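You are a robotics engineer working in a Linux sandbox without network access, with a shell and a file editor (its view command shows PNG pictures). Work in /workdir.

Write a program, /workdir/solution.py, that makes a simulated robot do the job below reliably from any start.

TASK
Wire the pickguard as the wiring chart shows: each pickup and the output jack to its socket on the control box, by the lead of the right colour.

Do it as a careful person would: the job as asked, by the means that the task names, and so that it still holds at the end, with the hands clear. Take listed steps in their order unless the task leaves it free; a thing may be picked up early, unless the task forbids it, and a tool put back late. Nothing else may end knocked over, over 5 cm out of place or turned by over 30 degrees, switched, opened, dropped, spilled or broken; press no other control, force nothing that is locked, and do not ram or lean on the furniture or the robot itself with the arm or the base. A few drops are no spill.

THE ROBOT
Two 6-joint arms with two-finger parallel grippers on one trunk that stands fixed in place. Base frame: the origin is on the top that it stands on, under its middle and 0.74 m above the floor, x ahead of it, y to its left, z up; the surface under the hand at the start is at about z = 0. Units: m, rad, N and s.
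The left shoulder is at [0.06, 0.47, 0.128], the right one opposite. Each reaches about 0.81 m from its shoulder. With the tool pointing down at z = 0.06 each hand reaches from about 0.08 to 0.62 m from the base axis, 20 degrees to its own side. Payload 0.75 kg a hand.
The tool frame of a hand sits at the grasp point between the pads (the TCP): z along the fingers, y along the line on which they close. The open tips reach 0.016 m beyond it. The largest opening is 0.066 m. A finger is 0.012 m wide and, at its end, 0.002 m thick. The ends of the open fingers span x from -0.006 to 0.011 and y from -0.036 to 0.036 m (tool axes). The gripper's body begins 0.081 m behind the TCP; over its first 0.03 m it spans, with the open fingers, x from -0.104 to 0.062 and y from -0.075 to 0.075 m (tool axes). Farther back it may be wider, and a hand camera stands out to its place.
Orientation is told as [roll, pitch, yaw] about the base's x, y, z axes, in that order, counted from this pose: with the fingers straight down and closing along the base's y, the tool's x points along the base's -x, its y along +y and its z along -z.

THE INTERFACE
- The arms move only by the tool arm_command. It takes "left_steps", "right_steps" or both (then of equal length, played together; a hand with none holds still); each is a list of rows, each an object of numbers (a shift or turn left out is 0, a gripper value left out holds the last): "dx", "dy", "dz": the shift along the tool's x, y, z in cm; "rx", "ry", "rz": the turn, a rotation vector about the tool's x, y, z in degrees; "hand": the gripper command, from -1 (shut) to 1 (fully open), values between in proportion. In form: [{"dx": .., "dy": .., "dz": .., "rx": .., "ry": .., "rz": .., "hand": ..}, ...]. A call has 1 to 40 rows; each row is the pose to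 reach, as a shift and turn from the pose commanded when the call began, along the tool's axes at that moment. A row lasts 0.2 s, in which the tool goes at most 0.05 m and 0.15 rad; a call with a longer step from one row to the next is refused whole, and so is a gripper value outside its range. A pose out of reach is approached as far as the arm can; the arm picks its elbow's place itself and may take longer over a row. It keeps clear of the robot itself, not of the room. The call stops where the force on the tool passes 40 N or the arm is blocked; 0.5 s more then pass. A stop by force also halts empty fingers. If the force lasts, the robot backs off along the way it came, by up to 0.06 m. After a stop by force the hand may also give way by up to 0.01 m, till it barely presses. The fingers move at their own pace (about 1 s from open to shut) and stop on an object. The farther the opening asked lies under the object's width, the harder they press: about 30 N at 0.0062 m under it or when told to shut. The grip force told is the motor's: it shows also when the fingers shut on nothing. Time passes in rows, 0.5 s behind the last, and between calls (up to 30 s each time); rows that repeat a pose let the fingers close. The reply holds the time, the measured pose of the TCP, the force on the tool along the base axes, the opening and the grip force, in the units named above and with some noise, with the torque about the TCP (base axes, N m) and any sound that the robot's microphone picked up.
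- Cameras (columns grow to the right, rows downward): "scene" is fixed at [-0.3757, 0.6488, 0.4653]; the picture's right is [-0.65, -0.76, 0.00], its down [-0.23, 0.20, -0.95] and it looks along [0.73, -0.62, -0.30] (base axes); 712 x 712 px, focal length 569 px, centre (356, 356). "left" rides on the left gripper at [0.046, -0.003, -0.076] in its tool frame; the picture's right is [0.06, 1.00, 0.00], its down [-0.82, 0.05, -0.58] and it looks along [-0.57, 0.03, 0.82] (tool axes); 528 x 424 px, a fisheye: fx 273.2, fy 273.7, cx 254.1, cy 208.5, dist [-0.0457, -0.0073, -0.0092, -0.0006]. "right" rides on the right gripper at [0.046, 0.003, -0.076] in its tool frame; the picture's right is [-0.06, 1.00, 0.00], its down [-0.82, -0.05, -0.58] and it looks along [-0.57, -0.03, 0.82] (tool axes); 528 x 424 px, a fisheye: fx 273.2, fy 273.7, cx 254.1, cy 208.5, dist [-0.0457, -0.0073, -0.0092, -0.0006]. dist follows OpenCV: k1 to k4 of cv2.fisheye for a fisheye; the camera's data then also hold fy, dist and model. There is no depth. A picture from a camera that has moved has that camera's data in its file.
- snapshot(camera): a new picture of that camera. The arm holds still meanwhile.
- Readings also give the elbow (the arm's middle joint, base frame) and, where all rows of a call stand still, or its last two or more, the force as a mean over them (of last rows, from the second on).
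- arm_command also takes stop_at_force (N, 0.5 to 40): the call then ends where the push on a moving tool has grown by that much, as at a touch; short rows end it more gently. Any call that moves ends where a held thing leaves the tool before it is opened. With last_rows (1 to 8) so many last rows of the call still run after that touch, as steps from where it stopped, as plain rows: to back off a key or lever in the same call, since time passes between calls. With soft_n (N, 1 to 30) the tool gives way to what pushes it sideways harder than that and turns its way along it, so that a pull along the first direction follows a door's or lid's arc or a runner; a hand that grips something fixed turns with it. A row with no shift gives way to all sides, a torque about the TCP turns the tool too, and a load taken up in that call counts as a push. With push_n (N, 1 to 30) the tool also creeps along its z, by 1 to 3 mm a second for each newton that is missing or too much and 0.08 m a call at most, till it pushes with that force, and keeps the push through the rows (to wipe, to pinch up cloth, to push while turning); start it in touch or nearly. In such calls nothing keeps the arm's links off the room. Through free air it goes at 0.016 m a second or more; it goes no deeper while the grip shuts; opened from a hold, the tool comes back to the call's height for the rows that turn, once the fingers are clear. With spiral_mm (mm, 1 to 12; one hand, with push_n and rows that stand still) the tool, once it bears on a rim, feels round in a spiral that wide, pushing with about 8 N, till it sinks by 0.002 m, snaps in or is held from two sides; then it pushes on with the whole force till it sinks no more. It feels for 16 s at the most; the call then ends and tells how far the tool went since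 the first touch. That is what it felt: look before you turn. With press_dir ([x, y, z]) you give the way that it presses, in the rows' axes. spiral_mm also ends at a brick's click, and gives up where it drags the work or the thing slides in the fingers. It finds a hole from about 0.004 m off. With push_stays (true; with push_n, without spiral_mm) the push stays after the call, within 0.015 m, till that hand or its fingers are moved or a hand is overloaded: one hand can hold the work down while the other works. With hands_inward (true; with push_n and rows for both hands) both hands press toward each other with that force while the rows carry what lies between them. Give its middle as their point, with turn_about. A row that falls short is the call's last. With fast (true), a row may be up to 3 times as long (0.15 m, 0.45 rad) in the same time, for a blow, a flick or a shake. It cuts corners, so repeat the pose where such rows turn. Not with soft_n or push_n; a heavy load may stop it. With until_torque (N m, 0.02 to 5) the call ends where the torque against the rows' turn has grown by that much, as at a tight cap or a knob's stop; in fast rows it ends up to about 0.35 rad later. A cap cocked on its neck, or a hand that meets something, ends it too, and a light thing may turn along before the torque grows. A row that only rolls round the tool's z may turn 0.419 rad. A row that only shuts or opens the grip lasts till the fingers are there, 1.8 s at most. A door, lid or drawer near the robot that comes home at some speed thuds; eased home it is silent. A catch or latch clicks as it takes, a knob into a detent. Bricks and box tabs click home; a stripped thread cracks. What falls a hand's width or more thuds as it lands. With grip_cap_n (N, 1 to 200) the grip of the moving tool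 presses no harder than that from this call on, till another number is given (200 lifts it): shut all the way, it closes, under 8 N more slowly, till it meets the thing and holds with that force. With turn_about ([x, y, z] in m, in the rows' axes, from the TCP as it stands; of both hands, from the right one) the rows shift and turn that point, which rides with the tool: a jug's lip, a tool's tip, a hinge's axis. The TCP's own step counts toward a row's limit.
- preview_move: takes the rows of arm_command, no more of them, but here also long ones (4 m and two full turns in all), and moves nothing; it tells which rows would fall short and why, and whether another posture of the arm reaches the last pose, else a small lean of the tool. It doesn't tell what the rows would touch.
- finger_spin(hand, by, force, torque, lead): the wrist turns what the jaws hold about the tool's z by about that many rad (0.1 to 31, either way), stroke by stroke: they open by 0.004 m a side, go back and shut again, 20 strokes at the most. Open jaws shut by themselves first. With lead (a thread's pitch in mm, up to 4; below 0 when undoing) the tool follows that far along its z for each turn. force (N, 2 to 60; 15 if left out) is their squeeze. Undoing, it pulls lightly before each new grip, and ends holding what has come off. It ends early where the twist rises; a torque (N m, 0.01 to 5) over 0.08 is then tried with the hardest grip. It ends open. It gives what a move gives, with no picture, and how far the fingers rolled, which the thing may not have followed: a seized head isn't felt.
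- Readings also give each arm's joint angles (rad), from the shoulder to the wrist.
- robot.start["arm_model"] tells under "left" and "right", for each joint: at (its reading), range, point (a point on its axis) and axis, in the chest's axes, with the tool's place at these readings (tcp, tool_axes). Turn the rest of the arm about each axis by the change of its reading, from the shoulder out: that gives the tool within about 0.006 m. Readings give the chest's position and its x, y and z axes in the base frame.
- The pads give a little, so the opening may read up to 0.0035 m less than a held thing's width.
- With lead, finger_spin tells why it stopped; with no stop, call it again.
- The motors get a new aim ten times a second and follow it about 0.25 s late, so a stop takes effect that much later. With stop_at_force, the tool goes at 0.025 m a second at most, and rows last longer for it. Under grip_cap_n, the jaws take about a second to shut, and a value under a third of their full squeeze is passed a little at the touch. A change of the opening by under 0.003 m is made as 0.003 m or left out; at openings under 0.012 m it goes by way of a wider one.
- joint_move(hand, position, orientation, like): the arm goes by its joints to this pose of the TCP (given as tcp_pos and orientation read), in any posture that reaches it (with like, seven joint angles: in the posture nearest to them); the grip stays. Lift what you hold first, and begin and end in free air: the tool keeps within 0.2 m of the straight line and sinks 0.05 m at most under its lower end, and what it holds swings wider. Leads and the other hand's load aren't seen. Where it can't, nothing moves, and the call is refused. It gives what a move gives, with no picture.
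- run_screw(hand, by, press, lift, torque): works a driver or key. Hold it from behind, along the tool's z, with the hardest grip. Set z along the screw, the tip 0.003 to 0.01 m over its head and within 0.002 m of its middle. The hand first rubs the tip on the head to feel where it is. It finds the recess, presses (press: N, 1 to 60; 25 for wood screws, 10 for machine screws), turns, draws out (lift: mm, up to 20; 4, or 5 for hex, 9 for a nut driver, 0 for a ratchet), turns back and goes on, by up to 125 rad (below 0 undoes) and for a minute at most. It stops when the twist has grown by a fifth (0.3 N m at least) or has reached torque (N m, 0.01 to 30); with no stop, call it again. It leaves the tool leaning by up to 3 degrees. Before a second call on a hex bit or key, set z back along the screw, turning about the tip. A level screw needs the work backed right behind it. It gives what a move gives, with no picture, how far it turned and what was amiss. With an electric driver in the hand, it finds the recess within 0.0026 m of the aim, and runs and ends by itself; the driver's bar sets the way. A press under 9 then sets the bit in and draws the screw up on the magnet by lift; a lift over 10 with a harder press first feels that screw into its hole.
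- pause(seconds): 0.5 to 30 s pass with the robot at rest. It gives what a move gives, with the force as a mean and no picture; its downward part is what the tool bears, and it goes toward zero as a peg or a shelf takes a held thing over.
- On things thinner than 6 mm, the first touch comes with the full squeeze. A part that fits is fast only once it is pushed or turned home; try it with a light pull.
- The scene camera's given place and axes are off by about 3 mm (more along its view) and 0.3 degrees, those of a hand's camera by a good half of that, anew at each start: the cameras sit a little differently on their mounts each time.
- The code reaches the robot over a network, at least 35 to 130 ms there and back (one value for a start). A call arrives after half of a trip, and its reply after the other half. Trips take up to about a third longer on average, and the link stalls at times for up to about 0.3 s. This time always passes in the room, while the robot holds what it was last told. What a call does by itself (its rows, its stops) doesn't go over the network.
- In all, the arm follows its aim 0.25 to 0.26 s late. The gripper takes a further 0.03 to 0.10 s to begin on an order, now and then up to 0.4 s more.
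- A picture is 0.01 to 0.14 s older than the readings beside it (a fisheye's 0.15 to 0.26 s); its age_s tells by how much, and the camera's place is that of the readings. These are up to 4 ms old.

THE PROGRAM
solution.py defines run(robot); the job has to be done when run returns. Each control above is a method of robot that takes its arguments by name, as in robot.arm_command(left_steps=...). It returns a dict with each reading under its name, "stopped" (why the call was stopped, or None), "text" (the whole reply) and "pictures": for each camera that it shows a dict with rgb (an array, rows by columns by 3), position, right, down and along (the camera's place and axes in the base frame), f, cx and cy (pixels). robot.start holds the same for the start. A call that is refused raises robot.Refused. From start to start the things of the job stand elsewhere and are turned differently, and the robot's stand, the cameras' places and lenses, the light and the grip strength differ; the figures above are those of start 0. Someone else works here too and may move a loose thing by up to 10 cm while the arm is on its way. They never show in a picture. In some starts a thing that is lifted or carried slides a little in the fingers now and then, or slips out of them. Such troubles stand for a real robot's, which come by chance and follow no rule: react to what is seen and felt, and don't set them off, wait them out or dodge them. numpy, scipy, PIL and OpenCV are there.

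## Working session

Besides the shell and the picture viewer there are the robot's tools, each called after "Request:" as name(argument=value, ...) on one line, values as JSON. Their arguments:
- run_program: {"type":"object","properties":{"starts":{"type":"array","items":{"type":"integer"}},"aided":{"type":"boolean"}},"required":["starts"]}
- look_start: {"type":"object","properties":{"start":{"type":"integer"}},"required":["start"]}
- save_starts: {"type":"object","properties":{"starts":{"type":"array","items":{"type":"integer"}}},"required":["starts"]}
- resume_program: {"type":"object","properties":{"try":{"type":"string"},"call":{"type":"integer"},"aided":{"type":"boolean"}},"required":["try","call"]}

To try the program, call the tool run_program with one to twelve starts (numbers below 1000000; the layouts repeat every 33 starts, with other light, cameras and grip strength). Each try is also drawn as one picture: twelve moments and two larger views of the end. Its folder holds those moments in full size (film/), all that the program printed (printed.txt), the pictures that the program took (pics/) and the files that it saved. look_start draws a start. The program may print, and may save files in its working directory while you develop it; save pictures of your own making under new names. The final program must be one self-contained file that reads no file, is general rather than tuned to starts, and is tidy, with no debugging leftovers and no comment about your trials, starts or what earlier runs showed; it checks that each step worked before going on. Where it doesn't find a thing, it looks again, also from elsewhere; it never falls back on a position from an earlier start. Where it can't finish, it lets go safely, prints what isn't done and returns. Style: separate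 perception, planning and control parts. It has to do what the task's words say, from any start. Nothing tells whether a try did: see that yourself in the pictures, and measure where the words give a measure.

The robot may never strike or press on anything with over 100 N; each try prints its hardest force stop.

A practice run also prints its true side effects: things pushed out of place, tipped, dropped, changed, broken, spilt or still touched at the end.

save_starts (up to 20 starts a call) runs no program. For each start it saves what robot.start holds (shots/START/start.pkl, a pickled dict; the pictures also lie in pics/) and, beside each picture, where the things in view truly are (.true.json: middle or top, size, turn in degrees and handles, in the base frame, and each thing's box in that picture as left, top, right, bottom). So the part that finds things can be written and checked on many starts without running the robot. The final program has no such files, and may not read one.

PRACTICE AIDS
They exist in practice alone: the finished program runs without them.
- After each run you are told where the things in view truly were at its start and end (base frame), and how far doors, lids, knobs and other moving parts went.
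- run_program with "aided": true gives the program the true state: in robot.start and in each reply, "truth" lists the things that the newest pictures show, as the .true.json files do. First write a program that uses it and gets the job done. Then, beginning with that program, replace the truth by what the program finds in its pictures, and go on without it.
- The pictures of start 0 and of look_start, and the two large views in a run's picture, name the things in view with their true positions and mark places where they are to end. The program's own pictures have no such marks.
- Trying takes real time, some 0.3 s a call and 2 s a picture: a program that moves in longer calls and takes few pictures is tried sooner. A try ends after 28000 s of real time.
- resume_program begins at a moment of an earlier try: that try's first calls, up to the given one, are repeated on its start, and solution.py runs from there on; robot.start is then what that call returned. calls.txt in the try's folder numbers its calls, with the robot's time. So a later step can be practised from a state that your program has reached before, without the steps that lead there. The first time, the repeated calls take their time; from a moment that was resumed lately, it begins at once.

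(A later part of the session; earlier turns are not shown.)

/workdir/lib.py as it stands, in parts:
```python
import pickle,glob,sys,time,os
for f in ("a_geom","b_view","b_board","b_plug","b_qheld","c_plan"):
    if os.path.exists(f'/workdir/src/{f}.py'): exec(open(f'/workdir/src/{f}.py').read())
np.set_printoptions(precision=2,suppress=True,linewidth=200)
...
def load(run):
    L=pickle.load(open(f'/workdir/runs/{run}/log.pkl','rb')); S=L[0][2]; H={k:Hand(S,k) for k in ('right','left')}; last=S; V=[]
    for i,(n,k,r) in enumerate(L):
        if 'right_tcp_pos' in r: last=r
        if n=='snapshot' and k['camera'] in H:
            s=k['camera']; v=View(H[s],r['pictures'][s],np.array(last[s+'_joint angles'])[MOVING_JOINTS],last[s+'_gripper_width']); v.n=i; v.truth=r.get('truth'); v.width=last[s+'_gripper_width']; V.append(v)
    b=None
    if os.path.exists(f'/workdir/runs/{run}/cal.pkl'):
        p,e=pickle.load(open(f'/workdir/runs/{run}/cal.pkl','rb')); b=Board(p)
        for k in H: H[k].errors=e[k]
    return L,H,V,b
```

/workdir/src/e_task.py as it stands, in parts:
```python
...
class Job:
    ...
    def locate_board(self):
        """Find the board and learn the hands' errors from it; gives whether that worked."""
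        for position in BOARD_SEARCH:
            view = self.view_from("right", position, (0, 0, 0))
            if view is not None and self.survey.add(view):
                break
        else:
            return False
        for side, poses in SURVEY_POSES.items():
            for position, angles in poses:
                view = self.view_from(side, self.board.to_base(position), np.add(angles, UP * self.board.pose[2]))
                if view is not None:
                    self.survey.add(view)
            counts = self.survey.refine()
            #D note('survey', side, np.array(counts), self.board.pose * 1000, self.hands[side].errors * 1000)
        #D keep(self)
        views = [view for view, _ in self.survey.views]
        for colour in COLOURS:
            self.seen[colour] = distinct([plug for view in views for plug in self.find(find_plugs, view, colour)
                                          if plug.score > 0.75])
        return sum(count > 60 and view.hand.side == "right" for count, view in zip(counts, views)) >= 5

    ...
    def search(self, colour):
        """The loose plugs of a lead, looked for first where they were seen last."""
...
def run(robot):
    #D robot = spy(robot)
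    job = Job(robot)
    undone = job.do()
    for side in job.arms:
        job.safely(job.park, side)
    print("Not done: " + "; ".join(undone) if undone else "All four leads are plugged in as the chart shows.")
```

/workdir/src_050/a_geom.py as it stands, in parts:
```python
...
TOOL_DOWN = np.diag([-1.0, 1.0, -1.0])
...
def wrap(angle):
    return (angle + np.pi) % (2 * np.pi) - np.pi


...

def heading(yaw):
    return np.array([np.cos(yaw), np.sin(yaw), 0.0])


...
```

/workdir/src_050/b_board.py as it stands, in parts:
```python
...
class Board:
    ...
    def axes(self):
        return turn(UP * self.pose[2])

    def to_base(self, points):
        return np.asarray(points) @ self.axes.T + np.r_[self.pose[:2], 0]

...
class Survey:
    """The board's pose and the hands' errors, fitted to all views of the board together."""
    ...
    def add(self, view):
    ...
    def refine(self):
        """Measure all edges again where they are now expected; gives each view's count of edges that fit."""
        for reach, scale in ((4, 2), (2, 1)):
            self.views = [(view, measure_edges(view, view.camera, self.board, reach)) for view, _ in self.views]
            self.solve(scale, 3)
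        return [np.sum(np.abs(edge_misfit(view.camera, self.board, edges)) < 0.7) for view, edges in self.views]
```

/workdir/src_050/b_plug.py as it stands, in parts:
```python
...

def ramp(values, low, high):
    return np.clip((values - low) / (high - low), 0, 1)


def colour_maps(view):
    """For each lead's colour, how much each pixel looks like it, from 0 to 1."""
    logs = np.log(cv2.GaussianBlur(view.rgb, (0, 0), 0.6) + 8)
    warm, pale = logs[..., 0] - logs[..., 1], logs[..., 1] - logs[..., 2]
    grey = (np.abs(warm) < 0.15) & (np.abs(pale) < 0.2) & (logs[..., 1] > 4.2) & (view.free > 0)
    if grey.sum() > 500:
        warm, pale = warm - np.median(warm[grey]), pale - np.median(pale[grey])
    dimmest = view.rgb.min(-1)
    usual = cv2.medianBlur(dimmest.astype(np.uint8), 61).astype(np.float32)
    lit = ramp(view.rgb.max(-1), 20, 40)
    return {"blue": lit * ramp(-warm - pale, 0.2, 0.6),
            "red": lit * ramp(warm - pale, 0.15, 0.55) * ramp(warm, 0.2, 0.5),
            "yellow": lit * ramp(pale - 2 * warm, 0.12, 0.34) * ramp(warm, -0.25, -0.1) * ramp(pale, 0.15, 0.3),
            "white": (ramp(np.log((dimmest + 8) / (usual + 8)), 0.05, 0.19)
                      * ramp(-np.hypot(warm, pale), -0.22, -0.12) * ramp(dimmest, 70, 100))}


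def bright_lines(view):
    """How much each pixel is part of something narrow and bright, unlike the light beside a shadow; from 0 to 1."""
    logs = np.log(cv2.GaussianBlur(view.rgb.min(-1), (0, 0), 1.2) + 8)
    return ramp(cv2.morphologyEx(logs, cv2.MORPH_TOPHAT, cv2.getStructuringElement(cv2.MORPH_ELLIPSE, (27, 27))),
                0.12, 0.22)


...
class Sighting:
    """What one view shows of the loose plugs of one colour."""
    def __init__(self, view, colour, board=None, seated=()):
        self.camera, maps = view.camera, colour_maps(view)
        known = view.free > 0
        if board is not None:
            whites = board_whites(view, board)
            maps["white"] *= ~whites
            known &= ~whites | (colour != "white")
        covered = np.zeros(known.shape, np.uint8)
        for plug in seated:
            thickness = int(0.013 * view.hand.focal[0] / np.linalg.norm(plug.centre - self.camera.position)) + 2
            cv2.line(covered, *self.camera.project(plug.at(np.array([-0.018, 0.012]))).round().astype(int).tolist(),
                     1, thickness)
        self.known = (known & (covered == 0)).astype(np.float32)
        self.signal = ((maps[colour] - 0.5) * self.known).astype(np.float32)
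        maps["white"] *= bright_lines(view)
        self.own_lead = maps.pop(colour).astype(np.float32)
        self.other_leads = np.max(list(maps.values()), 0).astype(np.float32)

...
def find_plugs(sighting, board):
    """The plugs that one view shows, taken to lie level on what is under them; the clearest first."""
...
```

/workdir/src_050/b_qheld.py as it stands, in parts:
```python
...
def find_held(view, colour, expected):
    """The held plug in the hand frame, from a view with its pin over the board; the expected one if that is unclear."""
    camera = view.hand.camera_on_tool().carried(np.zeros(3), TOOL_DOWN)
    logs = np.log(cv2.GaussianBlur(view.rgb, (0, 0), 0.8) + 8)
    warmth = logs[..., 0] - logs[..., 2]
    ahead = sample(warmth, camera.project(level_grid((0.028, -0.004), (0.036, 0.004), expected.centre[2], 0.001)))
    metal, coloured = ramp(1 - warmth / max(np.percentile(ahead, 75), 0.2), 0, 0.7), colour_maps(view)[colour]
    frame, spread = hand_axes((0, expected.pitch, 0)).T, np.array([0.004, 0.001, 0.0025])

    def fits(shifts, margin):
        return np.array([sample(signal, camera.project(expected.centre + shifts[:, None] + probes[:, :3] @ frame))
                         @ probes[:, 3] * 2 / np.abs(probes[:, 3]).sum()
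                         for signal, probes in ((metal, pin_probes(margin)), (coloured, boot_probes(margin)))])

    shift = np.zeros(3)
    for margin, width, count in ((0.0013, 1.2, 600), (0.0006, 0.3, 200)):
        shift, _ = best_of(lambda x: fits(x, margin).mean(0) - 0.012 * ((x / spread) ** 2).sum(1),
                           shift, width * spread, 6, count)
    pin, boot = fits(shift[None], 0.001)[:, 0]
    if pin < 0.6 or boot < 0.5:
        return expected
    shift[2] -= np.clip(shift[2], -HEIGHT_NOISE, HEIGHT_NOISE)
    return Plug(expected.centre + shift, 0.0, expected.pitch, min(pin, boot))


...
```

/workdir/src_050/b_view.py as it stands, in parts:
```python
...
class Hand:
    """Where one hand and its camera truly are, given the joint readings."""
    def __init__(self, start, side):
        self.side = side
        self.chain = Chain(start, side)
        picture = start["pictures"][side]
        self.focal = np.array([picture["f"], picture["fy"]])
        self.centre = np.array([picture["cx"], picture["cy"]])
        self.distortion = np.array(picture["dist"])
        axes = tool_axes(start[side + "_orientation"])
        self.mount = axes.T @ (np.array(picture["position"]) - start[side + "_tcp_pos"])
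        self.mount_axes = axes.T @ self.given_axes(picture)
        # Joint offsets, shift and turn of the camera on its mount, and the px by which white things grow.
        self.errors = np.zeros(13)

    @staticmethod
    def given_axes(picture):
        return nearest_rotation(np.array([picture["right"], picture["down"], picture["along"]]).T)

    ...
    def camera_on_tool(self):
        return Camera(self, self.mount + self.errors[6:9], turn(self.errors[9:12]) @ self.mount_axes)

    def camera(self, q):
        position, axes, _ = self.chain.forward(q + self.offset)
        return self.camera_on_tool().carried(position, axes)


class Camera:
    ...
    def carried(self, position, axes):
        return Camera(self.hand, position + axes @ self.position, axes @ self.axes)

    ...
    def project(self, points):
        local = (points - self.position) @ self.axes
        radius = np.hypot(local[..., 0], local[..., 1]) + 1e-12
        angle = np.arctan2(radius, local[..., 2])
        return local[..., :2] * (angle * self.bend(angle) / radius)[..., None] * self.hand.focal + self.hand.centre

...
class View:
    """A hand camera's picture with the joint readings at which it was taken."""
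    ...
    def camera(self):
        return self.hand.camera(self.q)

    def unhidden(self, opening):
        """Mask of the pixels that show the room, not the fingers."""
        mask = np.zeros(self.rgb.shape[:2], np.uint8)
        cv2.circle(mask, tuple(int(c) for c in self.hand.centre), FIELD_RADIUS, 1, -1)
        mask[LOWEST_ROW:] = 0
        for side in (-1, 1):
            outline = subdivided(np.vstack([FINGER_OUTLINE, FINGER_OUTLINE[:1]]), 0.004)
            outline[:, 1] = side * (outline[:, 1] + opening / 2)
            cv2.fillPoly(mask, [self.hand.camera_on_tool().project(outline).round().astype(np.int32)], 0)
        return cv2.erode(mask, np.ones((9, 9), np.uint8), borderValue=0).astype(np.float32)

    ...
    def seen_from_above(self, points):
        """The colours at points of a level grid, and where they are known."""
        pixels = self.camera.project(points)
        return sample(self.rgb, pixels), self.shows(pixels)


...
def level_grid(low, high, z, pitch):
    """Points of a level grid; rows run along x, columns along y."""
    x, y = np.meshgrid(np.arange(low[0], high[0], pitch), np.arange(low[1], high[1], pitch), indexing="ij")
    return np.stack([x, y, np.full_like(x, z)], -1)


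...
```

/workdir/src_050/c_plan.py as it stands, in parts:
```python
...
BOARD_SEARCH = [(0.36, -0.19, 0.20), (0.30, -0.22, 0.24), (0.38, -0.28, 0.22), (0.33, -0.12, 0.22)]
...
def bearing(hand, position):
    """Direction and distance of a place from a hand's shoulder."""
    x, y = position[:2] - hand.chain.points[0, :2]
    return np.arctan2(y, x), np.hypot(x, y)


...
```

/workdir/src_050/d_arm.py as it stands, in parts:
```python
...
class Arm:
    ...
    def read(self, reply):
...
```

```bash
cd /workdir && cat > fl.py <<'E'
# views of a final-build run, rebuilt from its pictures
from lib import *
import json,re
def fload(run,lo=0,hi=10**9,survey=95):
    st=int(run.split('start')[1]); S=pickle.load(open(f'shots/{st}/start.pkl','rb')); H={k:Hand(S,k) for k in ('right','left')}; V=[]
    for f in sorted(glob.glob(f'runs/{run}/pics/*t.png'),key=lambda f:int(re.search(r'pics/(\d+)_',f)[1])):
        n=int(re.search(r'pics/(\d+)_',f)[1]); s=f[:-4].split('_')[-1]
        if n==0 or not (n<survey or lo<=n<=hi): continue
        P=json.load(open(f[:-3]+'json')); P['rgb']=cv2.imread(f)[...,::-1]
        h=H[s]; axes=h.given_axes(P)@h.mount_axes.T; pos=np.array(P['position'])-axes@h.mount; d=bearing(h,pos)[0]
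        yaw=Rotation.from_matrix(axes@TOOL_DOWN).as_euler('xyz')[2]; seed=h.chain.rest.copy(); sg=np.sign(h.chain.axes[0,2]); seed[0]=sg*d; seed[5]=seed[0]-sg*(d+wrap(yaw-d))
        v=View(h,P,seed,0.066); v.n=n; V.append(v)
    sv=Survey(list(H.values()),(*BOARD_SEARCH[0][:2],0.0))
    for side in H:
        for v in V:
            if v.n<survey and v.hand.side==side: sv.add(v)
        c=sv.refine()
    print(np.array(c),sv.board.pose)
    return H,V,sv
E
python3 - <<'E'
from fl import *
H,V,sv=fload('051_start421',660,760)
B=sv.board
for v in V:
    c,k=v.seen_from_above(B.to_base(level_grid((-0.25,-0.15),(-0.09,0.3),0,0.005)))
    if k.sum()>100:
        l=np.log(c[k]+8); print(v.n,v.hand.side[0],k.sum(),np.median(c[k],0),np.median(l[:,0]-l[:,1]).round(2),np.median(l[:,1]-l[:,2]).round(2),end=' | ')
v=[v for v in V if v.n==669][0]
for p in ([.258,.119,.005],[.248,.159,.005]):
    x=v.camera.project(np.array(p)).astype(int); print(); print(v.rgb[x[1],x[0]-10:x[0]+11:2].astype(int).tolist())
E
```

```text
[222 144 112 177 141 193 131 178 139  95 202  84 164 118 210 156 172 148] [ 0.4  -0.16  0.  ]
7 r 668 [120.44 124.51 129.14] -0.03 -0.03 | 11 r 331 [121.47 125.94 130.42] -0.03 -0.03 | 16 r 393 [130.23 135.34 139.74] -0.03 -0.03 | 20 r 183 [108.84 113.01 116.41] -0.03 -0.03 | 25 r 2108 [118.93 122.15 122.34] -0.03 -0.03 | 29 r 746 [110.41 114.69 118.75] -0.03 -0.03 | 34 r 1284 [116.89 120.65 123.81] -0.03 -0.03 | 39 r 1606 [123.01 127.42 132.36] -0.03 -0.03 | 43 r 1143 [110.49 114.08 117.31] -0.03 -0.03 | 48 r 1504 [123.89 127.69 131.02] -0.03 -0.03 | 53 r 2195 [130.66 135.   139.35] -0.03 -0.03 | 61 l 1220 [209.73 143.05 116.31] 0.36 0.19 | 66 l 285 [185.38 125.88 102.47] 0.37 0.19 | 71 l 1994 [214.64 146.58 117.19] 0.37 0.2 | 75 l 1574 [212.23 145.01 118.94] 0.36 0.19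 | 80 l 1473 [212.88 145.39 119.52] 0.36 0.19 | 84 l 2033 [209.23 142.94 115.79] 0.36 0.19 | 89 l 1515 [229.66 157.17 126.84] 0.36 0.19 | 662 r 1858 [106.12 109.09 110.79] -0.03 -0.02 | 669 l 525 [219.5  150.51 123.54] 0.36 0.19 | 674 l 803 [204.38 139.38 113.56] 0.37 0.19 | 678 l 694 [203.47 138.87 113.7 ] 0.37 0.19 | 684 l 1507 [194.32 132.06 105.94] 0.37 0.2 | 688 l 1205 [200.53 136.65 111.22] 0.37 0.19 | 692 l 1316 [201.51 137.21 110.68] 0.37 0.19 | 697 l 1979 [232.53 159.49 130.76] 0.36 0.19 | 704 r 2316 [102.3  105.55 108.69] -0.03 -0.02 | 710 l 1175 [245.04 168.38 138.14] 0.36 0.19 | 715 l 2657 [227.62 155.97 126.7 ] 0.36 0.19 | 719 l 2595 [220.64 150.94 122.86] 0.36 0.19 | 723 l 2751 [229.97 157.44 128.41] 0.36 0.19 | 733 l 104 [222.   152.73 125.24] 0.36 0.19 | 742 l 1944 [242.99 166.83 137.  ] 0.36 0.19 | 748 r 2333 [103.69 106.62 109.39] -0.03 -0.02 | 754 l 1225 [224.25 153.83 125.81] 0.36 0.19 | 758 l 545 [240.88 165.22 135.59] 0.36 0.19 | 
[[197, 136, 111], [202, 137, 108], [255, 212, 173], [255, 241, 197], [255, 242, 196], [255, 240, 195], [252, 226, 182], [255, 225, 180], [254, 200, 161], [184, 123, 97], [130, 84, 65]]

[[171, 115, 95], [177, 117, 92], [255, 197, 162], [255, 224, 181], [255, 238, 194], [255, 239, 195], [255, 235, 191], [254, 215, 173], [255, 209, 166], [255, 205, 166], [208, 147, 118]]
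```

```bash
cd /workdir && python3 - <<'E'
p='/workdir/src/b_view.py'; s=open(p).read()
s=s.replace('''        self.errors = np.zeros(13)
''','''        self.errors = np.zeros(13)
        self.gains = np.ones(3, np.float32)     # of red, green and blue, against the camera's colour cast
''')
s=s.replace('''    def unhidden(self, opening):''','''    def balanced(self):
        """The picture without its colour cast. A colour that is at its limit is taken to be as bright as any."""
        rgb = self.rgb * self.hand.gains
        return rgb + ramp(self.rgb, 240, 252) * (rgb.max(-1, keepdims=True) - rgb)

    def unhidden(self, opening):''')
open(p,'w').write(s)

p='/workdir/src/b_plug.py'; s=open(p).read()
s=s.replace('''def ramp(values, low, high):
    return np.clip((values - low) / (high - low), 0, 1)


''','')
a=s.index('def colour_maps'); b=s.index('    return {"blue"')
s=s[:a]+'''def colour_maps(rgb):
    """For each lead's colour, how much each pixel looks like it, from 0 to 1."""
    logs = np.log(cv2.GaussianBlur(rgb, (0, 0), 0.6) + 8)
    warm, pale = logs[..., 0] - logs[..., 1], logs[..., 1] - logs[..., 2]
    dimmest = rgb.min(-1)
    usual = cv2.medianBlur(np.minimum(dimmest, 255).astype(np.uint8), 61).astype(np.float32)
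    lit = ramp(rgb.max(-1), 20, 40)
'''+s[b:]
s=s.replace('def bright_lines(view):','def bright_lines(rgb):').replace('cv2.GaussianBlur(view.rgb.min(-1), (0, 0), 1.2)','cv2.GaussianBlur(rgb.min(-1), (0, 0), 1.2)')
s=s.replace('''        self.camera, maps = view.camera, colour_maps(view)
        known = view.free > 0
''','''        self.camera, rgb, known = view.camera, view.balanced(), view.free > 0
        maps = colour_maps(rgb)
''').replace("bright_lines(view)","bright_lines(rgb)")
open(p,'w').write(s)

p='/workdir/src/a_geom.py'; s=open(p).read()
s=s.replace('''def heading(yaw):''','''def ramp(values, low, high):
    return np.clip((values - low) / (high - low), 0, 1)


def heading(yaw):''')
open(p,'w').write(s)

p='/workdir/src/b_qheld.py'; s=open(p).read()
s=s.replace('''    camera = view.hand.camera_on_tool().carried(np.zeros(3), TOOL_DOWN)
    logs = np.log(cv2.GaussianBlur(view.rgb, (0, 0), 0.8) + 8)
''','''    camera, rgb = view.hand.camera_on_tool().carried(np.zeros(3), TOOL_DOWN), view.balanced()
    logs = np.log(cv2.GaussianBlur(rgb, (0, 0), 0.8) + 8)
''').replace("colour_maps(view)[colour]","colour_maps(rgb)[colour]")
open(p,'w').write(s)

p='/workdir/src/b_board.py'; s=open(p).read()
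s+='''
    def balance(self, hand):
        """Set a camera's gains so that the table before the board looks grey."""
        table = self.board.to_base(level_grid((-0.25, -0.15), (-0.09, 0.3), 0.0, 0.005))
        seen = [view.seen_from_above(table) for view, _ in self.views if view.hand is hand]
        logs = [np.log(colour + 1) for colours, known in seen for colour in colours[known & (colours.max(-1) < 240)]]
        if logs:
            hand.gains = np.exp(np.median(np.mean(logs, 1, keepdims=True) - logs, 0))
'''
open(p,'w').write(s)
p='/workdir/src/e_task.py'; s=open(p).read()
s=s.replace('''            counts = self.survey.refine()
''','''            counts = self.survey.refine()
            self.survey.balance(self.hands[side])
''')
open(p,'w').write(s)
s=open('fl.py').read().replace("        c=sv.refine()\n","        c=sv.refine(); sv.balance(H[side])\n").replace("sv.board.pose)","sv.board.pose,[h.gains for h in H.values()])"); open('fl.py','w').write(s)
s=open('lib.py').read()
s=s.replace("        for k in H: H[k].errors=e[k]\n","""        for k in H: H[k].errors=e[k]
        if hasattr(Survey,'balance'):
            sv=Survey([],p); sv.views=[(v,0) for v in V[:18]]
            for k in H: sv.balance(H[k])
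""").replace("f'/workdir/src/{f}.py'","f'/workdir/{SRC}/{f}.py'").replace("for f in (","SRC=os.environ.get('SRC','src')\nfor f in (",1); open('lib.py','w').write(s)
E
python3 - <<'E'
from fl import *
H,V,sv=fload('051_start421',660,730)
B=sv.board
for v in V:
    if v.hand.side=='left':
        P=find_plugs(Sighting(v,'white',B),B); print(v.n,[((p.centre*1000).round().astype(int).tolist()[:2],round(np.degrees(p.yaw)),round(p.score,2)) for p in P[:3]])
E
```

```text
[222 144 112 177 141 193 131 178 139  95 202  84 164 118 210 156 172 148] [ 0.4  -0.16  0.  ] [array([1.03, 1.  , 0.97], dtype=float32), array([0.73, 1.06, 1.3 ], dtype=float32)]
61 []
66 [([445, 246], 79, np.float64(0.65))]
71 [([252, 163], 192, np.float64(0.97)), ([262, 122], 192, np.float64(0.92)), ([457, 72], 3, np.float64(0.63))]
75 [([259, 121], 192, np.float64(0.97)), ([249, 163], 191, np.float64(0.96)), ([461, 181], 36, np.float64(0.52))]
80 [([259, 120], 194, np.float64(1.0))]
84 [([299, 138], 337, np.float64(0.51))]
89 [([260, 119], 195, np.float64(1.0)), ([322, -91], 97, np.float64(0.56)), ([206, -87], 68, np.float64(0.55))]
669 [([250, 160], 195, np.float64(1.0)), ([261, 119], 195, np.float64(1.0)), ([550, 474], 106, np.float64(0.69))]
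674 [([260, 120], 196, np.float64(1.0)), ([250, 162], 194, np.float64(0.96)), ([407, 263], 35, np.float64(0.73))]
678 [([260, 119], 196, np.float64(1.0)), ([250, 161], 195, np.float64(1.0))]
684 [([250, 162], 191, np.float64(0.97)), ([259, 121], 192, np.float64(0.96)), ([-28, 59], 281, np.float64(0.6))]
688 [([260, 119], 195, np.float64(1.0)), ([250, 160], 195, np.float64(0.97)), ([-36, -89], 249, np.float64(0.62))]
692 [([259, 119], 195, np.float64(0.99)), ([249, 161], 193, np.float64(0.95)), ([-42, -78], 253, np.float64(0.64))]
697 [([259, 120], 194, np.float64(1.0)), ([249, 161], 194, np.float64(0.98)), ([319, 308], 77, np.float64(0.62))]
710 [([261, 120], 193, np.float64(0.95)), ([252, 161], 194, np.float64(0.95)), ([321, 269], 212, np.float64(0.55))]
715 [([260, 119], 196, np.float64(1.0)), ([250, 161], 192, np.float64(1.0)), ([407, 80], 335, np.float64(0.53))]
719 [([250, 159], 196, np.float64(0.98)), ([-9, -60], 96, np.float64(0.6)), ([-9, -82], 261, np.float64(0.57))]
723 [([251, 160], 195, np.float64(1.0)), ([261, 119], 195, np.float64(0.99))]
729 [([252, 161], 195, np.float64(0.99)), ([261, 120], 194, np.float64(0.79)), ([143, 390], 93, np.float64(0.7))]
```

```bash
cd /workdir && ls runs/051_start411/pics/*t.png | sed 's/.*\///; s/.png//' | sort -n | awk -F_ '$1>480{printf "%s%s ",$1,substr($2,1,1)}' | cut -c1-900; grep -v "preview_move\|arm_command$\|pause\|snapshot" runs/051_start411/calls.txt | head
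```

```text
504r 508r 512r 517r 522r 528r 532r 536r 569r 574r 578r 583r 587r 591r 619r 623r 628r 632r 637r 641r 645r 649r 653r 657r 661r 667r 672r 676r 680r 684r 688r 692r 696r 700r 705r 710r 715r 719r 723r 727r 731r 735r 740r 744r 748r 753r 757r 761r 765r 771r 775r 779r 783r 787r 791r 795r 801l 805l 812r 818l 822l 829r 833r 837r 842r 846r 850r 855r 859r 863r 867r 871r 875r 880r 885r 889r 894r 898r 902r 906r 910r 914r 918r 923r 928r 932r 936r 941r 945r 949r 953r 957r 961r 966r 971r 975r 979r 984r 988r 992r 996r 1000r 1004r 1009r 1013r 1017r 1021r 1026r 1031r 1035r 1039r 1043r 1047r 1051r 1057l 1061l 1067r 1073l 1077l 1085r 1089r 1093r 1098r 1102r 1106r 1110r 1114r 1118r 1122r 1129l 1133l 1137l 1181r 1186r 1190r 1194r 1216r 1246r 1250r 1255r 1259r 1264r 1288r 1317r 1321r 1325r 1329r 1334r 1338r 1342r 1346r 1351r 1355r 1363r 1367r 1371r 1397r 1402r 1406r 1410r 1415r 1420r 1424r 1428r 1432r 1436r 1440r
```

```bash
cd /workdir && ls && wc -l src/*.py && diff -r src src_050 | head -200
```

```text
ba.pkl
ba.py
ba2.pkl
ba2.py
build.py
chk.py
cont.py
dev.py
dv.py
exp1.py
exp2.py
exp3.py
exp4.py
exp5.py
explore_lib.py
final_031.py
final_050.py
fl.py
fr.py
held.pkl
kfit.py
kin.py
kp.py
kp2.py
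lay.py
lib.py
lint.py
mk.py
mk2.py
mont.py
mos.py
pf.py
pics
pv.py
pv2.py
runs
shots
solution.py
src
src_018
src_019
src_025
src_030
src_038
src_046
src_050
st.py
st2.py
start0
sv0.pkl
sv3.pkl
sv5.pkl
t1.py
t10.py
t11.py
t12.py
t13.py
t14.py
t15.py
t16.py
t17.py
t18.py
t19.py
t2.py
t20.py
t21.py
t22.py
t23.py
t24.py
t25.py
t26.py
t27.py
t3.py
t4.py
t5.py
t6.py
t7.py
t8.py
t9.py
tr.sh
tries.pkl
v
x
   96 src/a_geom.py
  210 src/b_board.py
  269 src/b_plug.py
   57 src/b_qheld.py
  137 src/b_view.py
  313 src/c_plan.py
  226 src/d_arm.py
  531 src/e_task.py
 1839 total
diff -r src/a_geom.py src_050/a_geom.py
50,53d49
< def ramp(values, low, high):
<     return np.clip((values - low) / (high - low), 0, 1)
< 
< 
diff -r src/b_board.py src_050/b_board.py
203,210d202
< 
<     def balance(self, hand):
<         """Set a camera's gains so that the table before the board looks grey."""
<         table = self.board.to_base(level_grid((-0.25, -0.15), (-0.09, 0.3), 0.0, 0.005))
<         seen = [view.seen_from_above(table) for view, _ in self.views if view.hand is hand]
<         logs = [np.log(colour + 1) for colours, known in seen for colour in colours[known & (colours.max(-1) < 240)]]
<         if logs:
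<             hand.gains = np.exp(np.median(np.mean(logs, 1, keepdims=True) - logs, 0))
diff -r src/b_plug.py src_050/b_plug.py
50c50,54
< def colour_maps(rgb):
---
> def ramp(values, low, high):
>     return np.clip((values - low) / (high - low), 0, 1)
> 
> 
> def colour_maps(view):
52c56
<     logs = np.log(cv2.GaussianBlur(rgb, (0, 0), 0.6) + 8)
---
>     logs = np.log(cv2.GaussianBlur(view.rgb, (0, 0), 0.6) + 8)
54,56c58,63
<     dimmest = rgb.min(-1)
<     usual = cv2.medianBlur(np.minimum(dimmest, 255).astype(np.uint8), 61).astype(np.float32)
<     lit = ramp(rgb.max(-1), 20, 40)
---
>     grey = (np.abs(warm) < 0.15) & (np.abs(pale) < 0.2) & (logs[..., 1] > 4.2) & (view.free > 0)
>     if grey.sum() > 500:
>         warm, pale = warm - np.median(warm[grey]), pale - np.median(pale[grey])
>     dimmest = view.rgb.min(-1)
>     usual = cv2.medianBlur(dimmest.astype(np.uint8), 61).astype(np.float32)
>     lit = ramp(view.rgb.max(-1), 20, 40)
64c71
< def bright_lines(rgb):
---
> def bright_lines(view):
66c73
<     logs = np.log(cv2.GaussianBlur(rgb.min(-1), (0, 0), 1.2) + 8)
---
>     logs = np.log(cv2.GaussianBlur(view.rgb.min(-1), (0, 0), 1.2) + 8)
90,91c97,98
<         self.camera, rgb, known = view.camera, view.balanced(), view.free > 0
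<         maps = colour_maps(rgb)
---
>         self.camera, maps = view.camera, colour_maps(view)
>         known = view.free > 0
103c110
<         maps["white"] *= bright_lines(rgb)
---
>         maps["white"] *= bright_lines(view)
diff -r src/b_qheld.py src_050/b_qheld.py
31,32c31,32
<     camera, rgb = view.hand.camera_on_tool().carried(np.zeros(3), TOOL_DOWN), view.balanced()
<     logs = np.log(cv2.GaussianBlur(rgb, (0, 0), 0.8) + 8)
---
>     camera = view.hand.camera_on_tool().carried(np.zeros(3), TOOL_DOWN)
>     logs = np.log(cv2.GaussianBlur(view.rgb, (0, 0), 0.8) + 8)
35c35
<     metal, coloured = ramp(1 - warmth / max(np.percentile(ahead, 75), 0.2), 0, 0.7), colour_maps(rgb)[colour]
---
>     metal, coloured = ramp(1 - warmth / max(np.percentile(ahead, 75), 0.2), 0, 0.7), colour_maps(view)[colour]
diff -r src/b_view.py src_050/b_view.py
30d29
<         self.gains = np.ones(3, np.float32)     # of red, green and blue, against the camera's colour cast
93,97d91
< 
<     def balanced(self):
<         """The picture without its colour cast. A colour that is at its limit is taken to be as bright as any."""
<         rgb = self.rgb * self.hand.gains
<         return rgb + ramp(self.rgb, 240, 252) * (rgb.max(-1, keepdims=True) - rgb)
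diff -r src/e_task.py src_050/e_task.py
93d92
<             self.survey.balance(self.hands[side])
```

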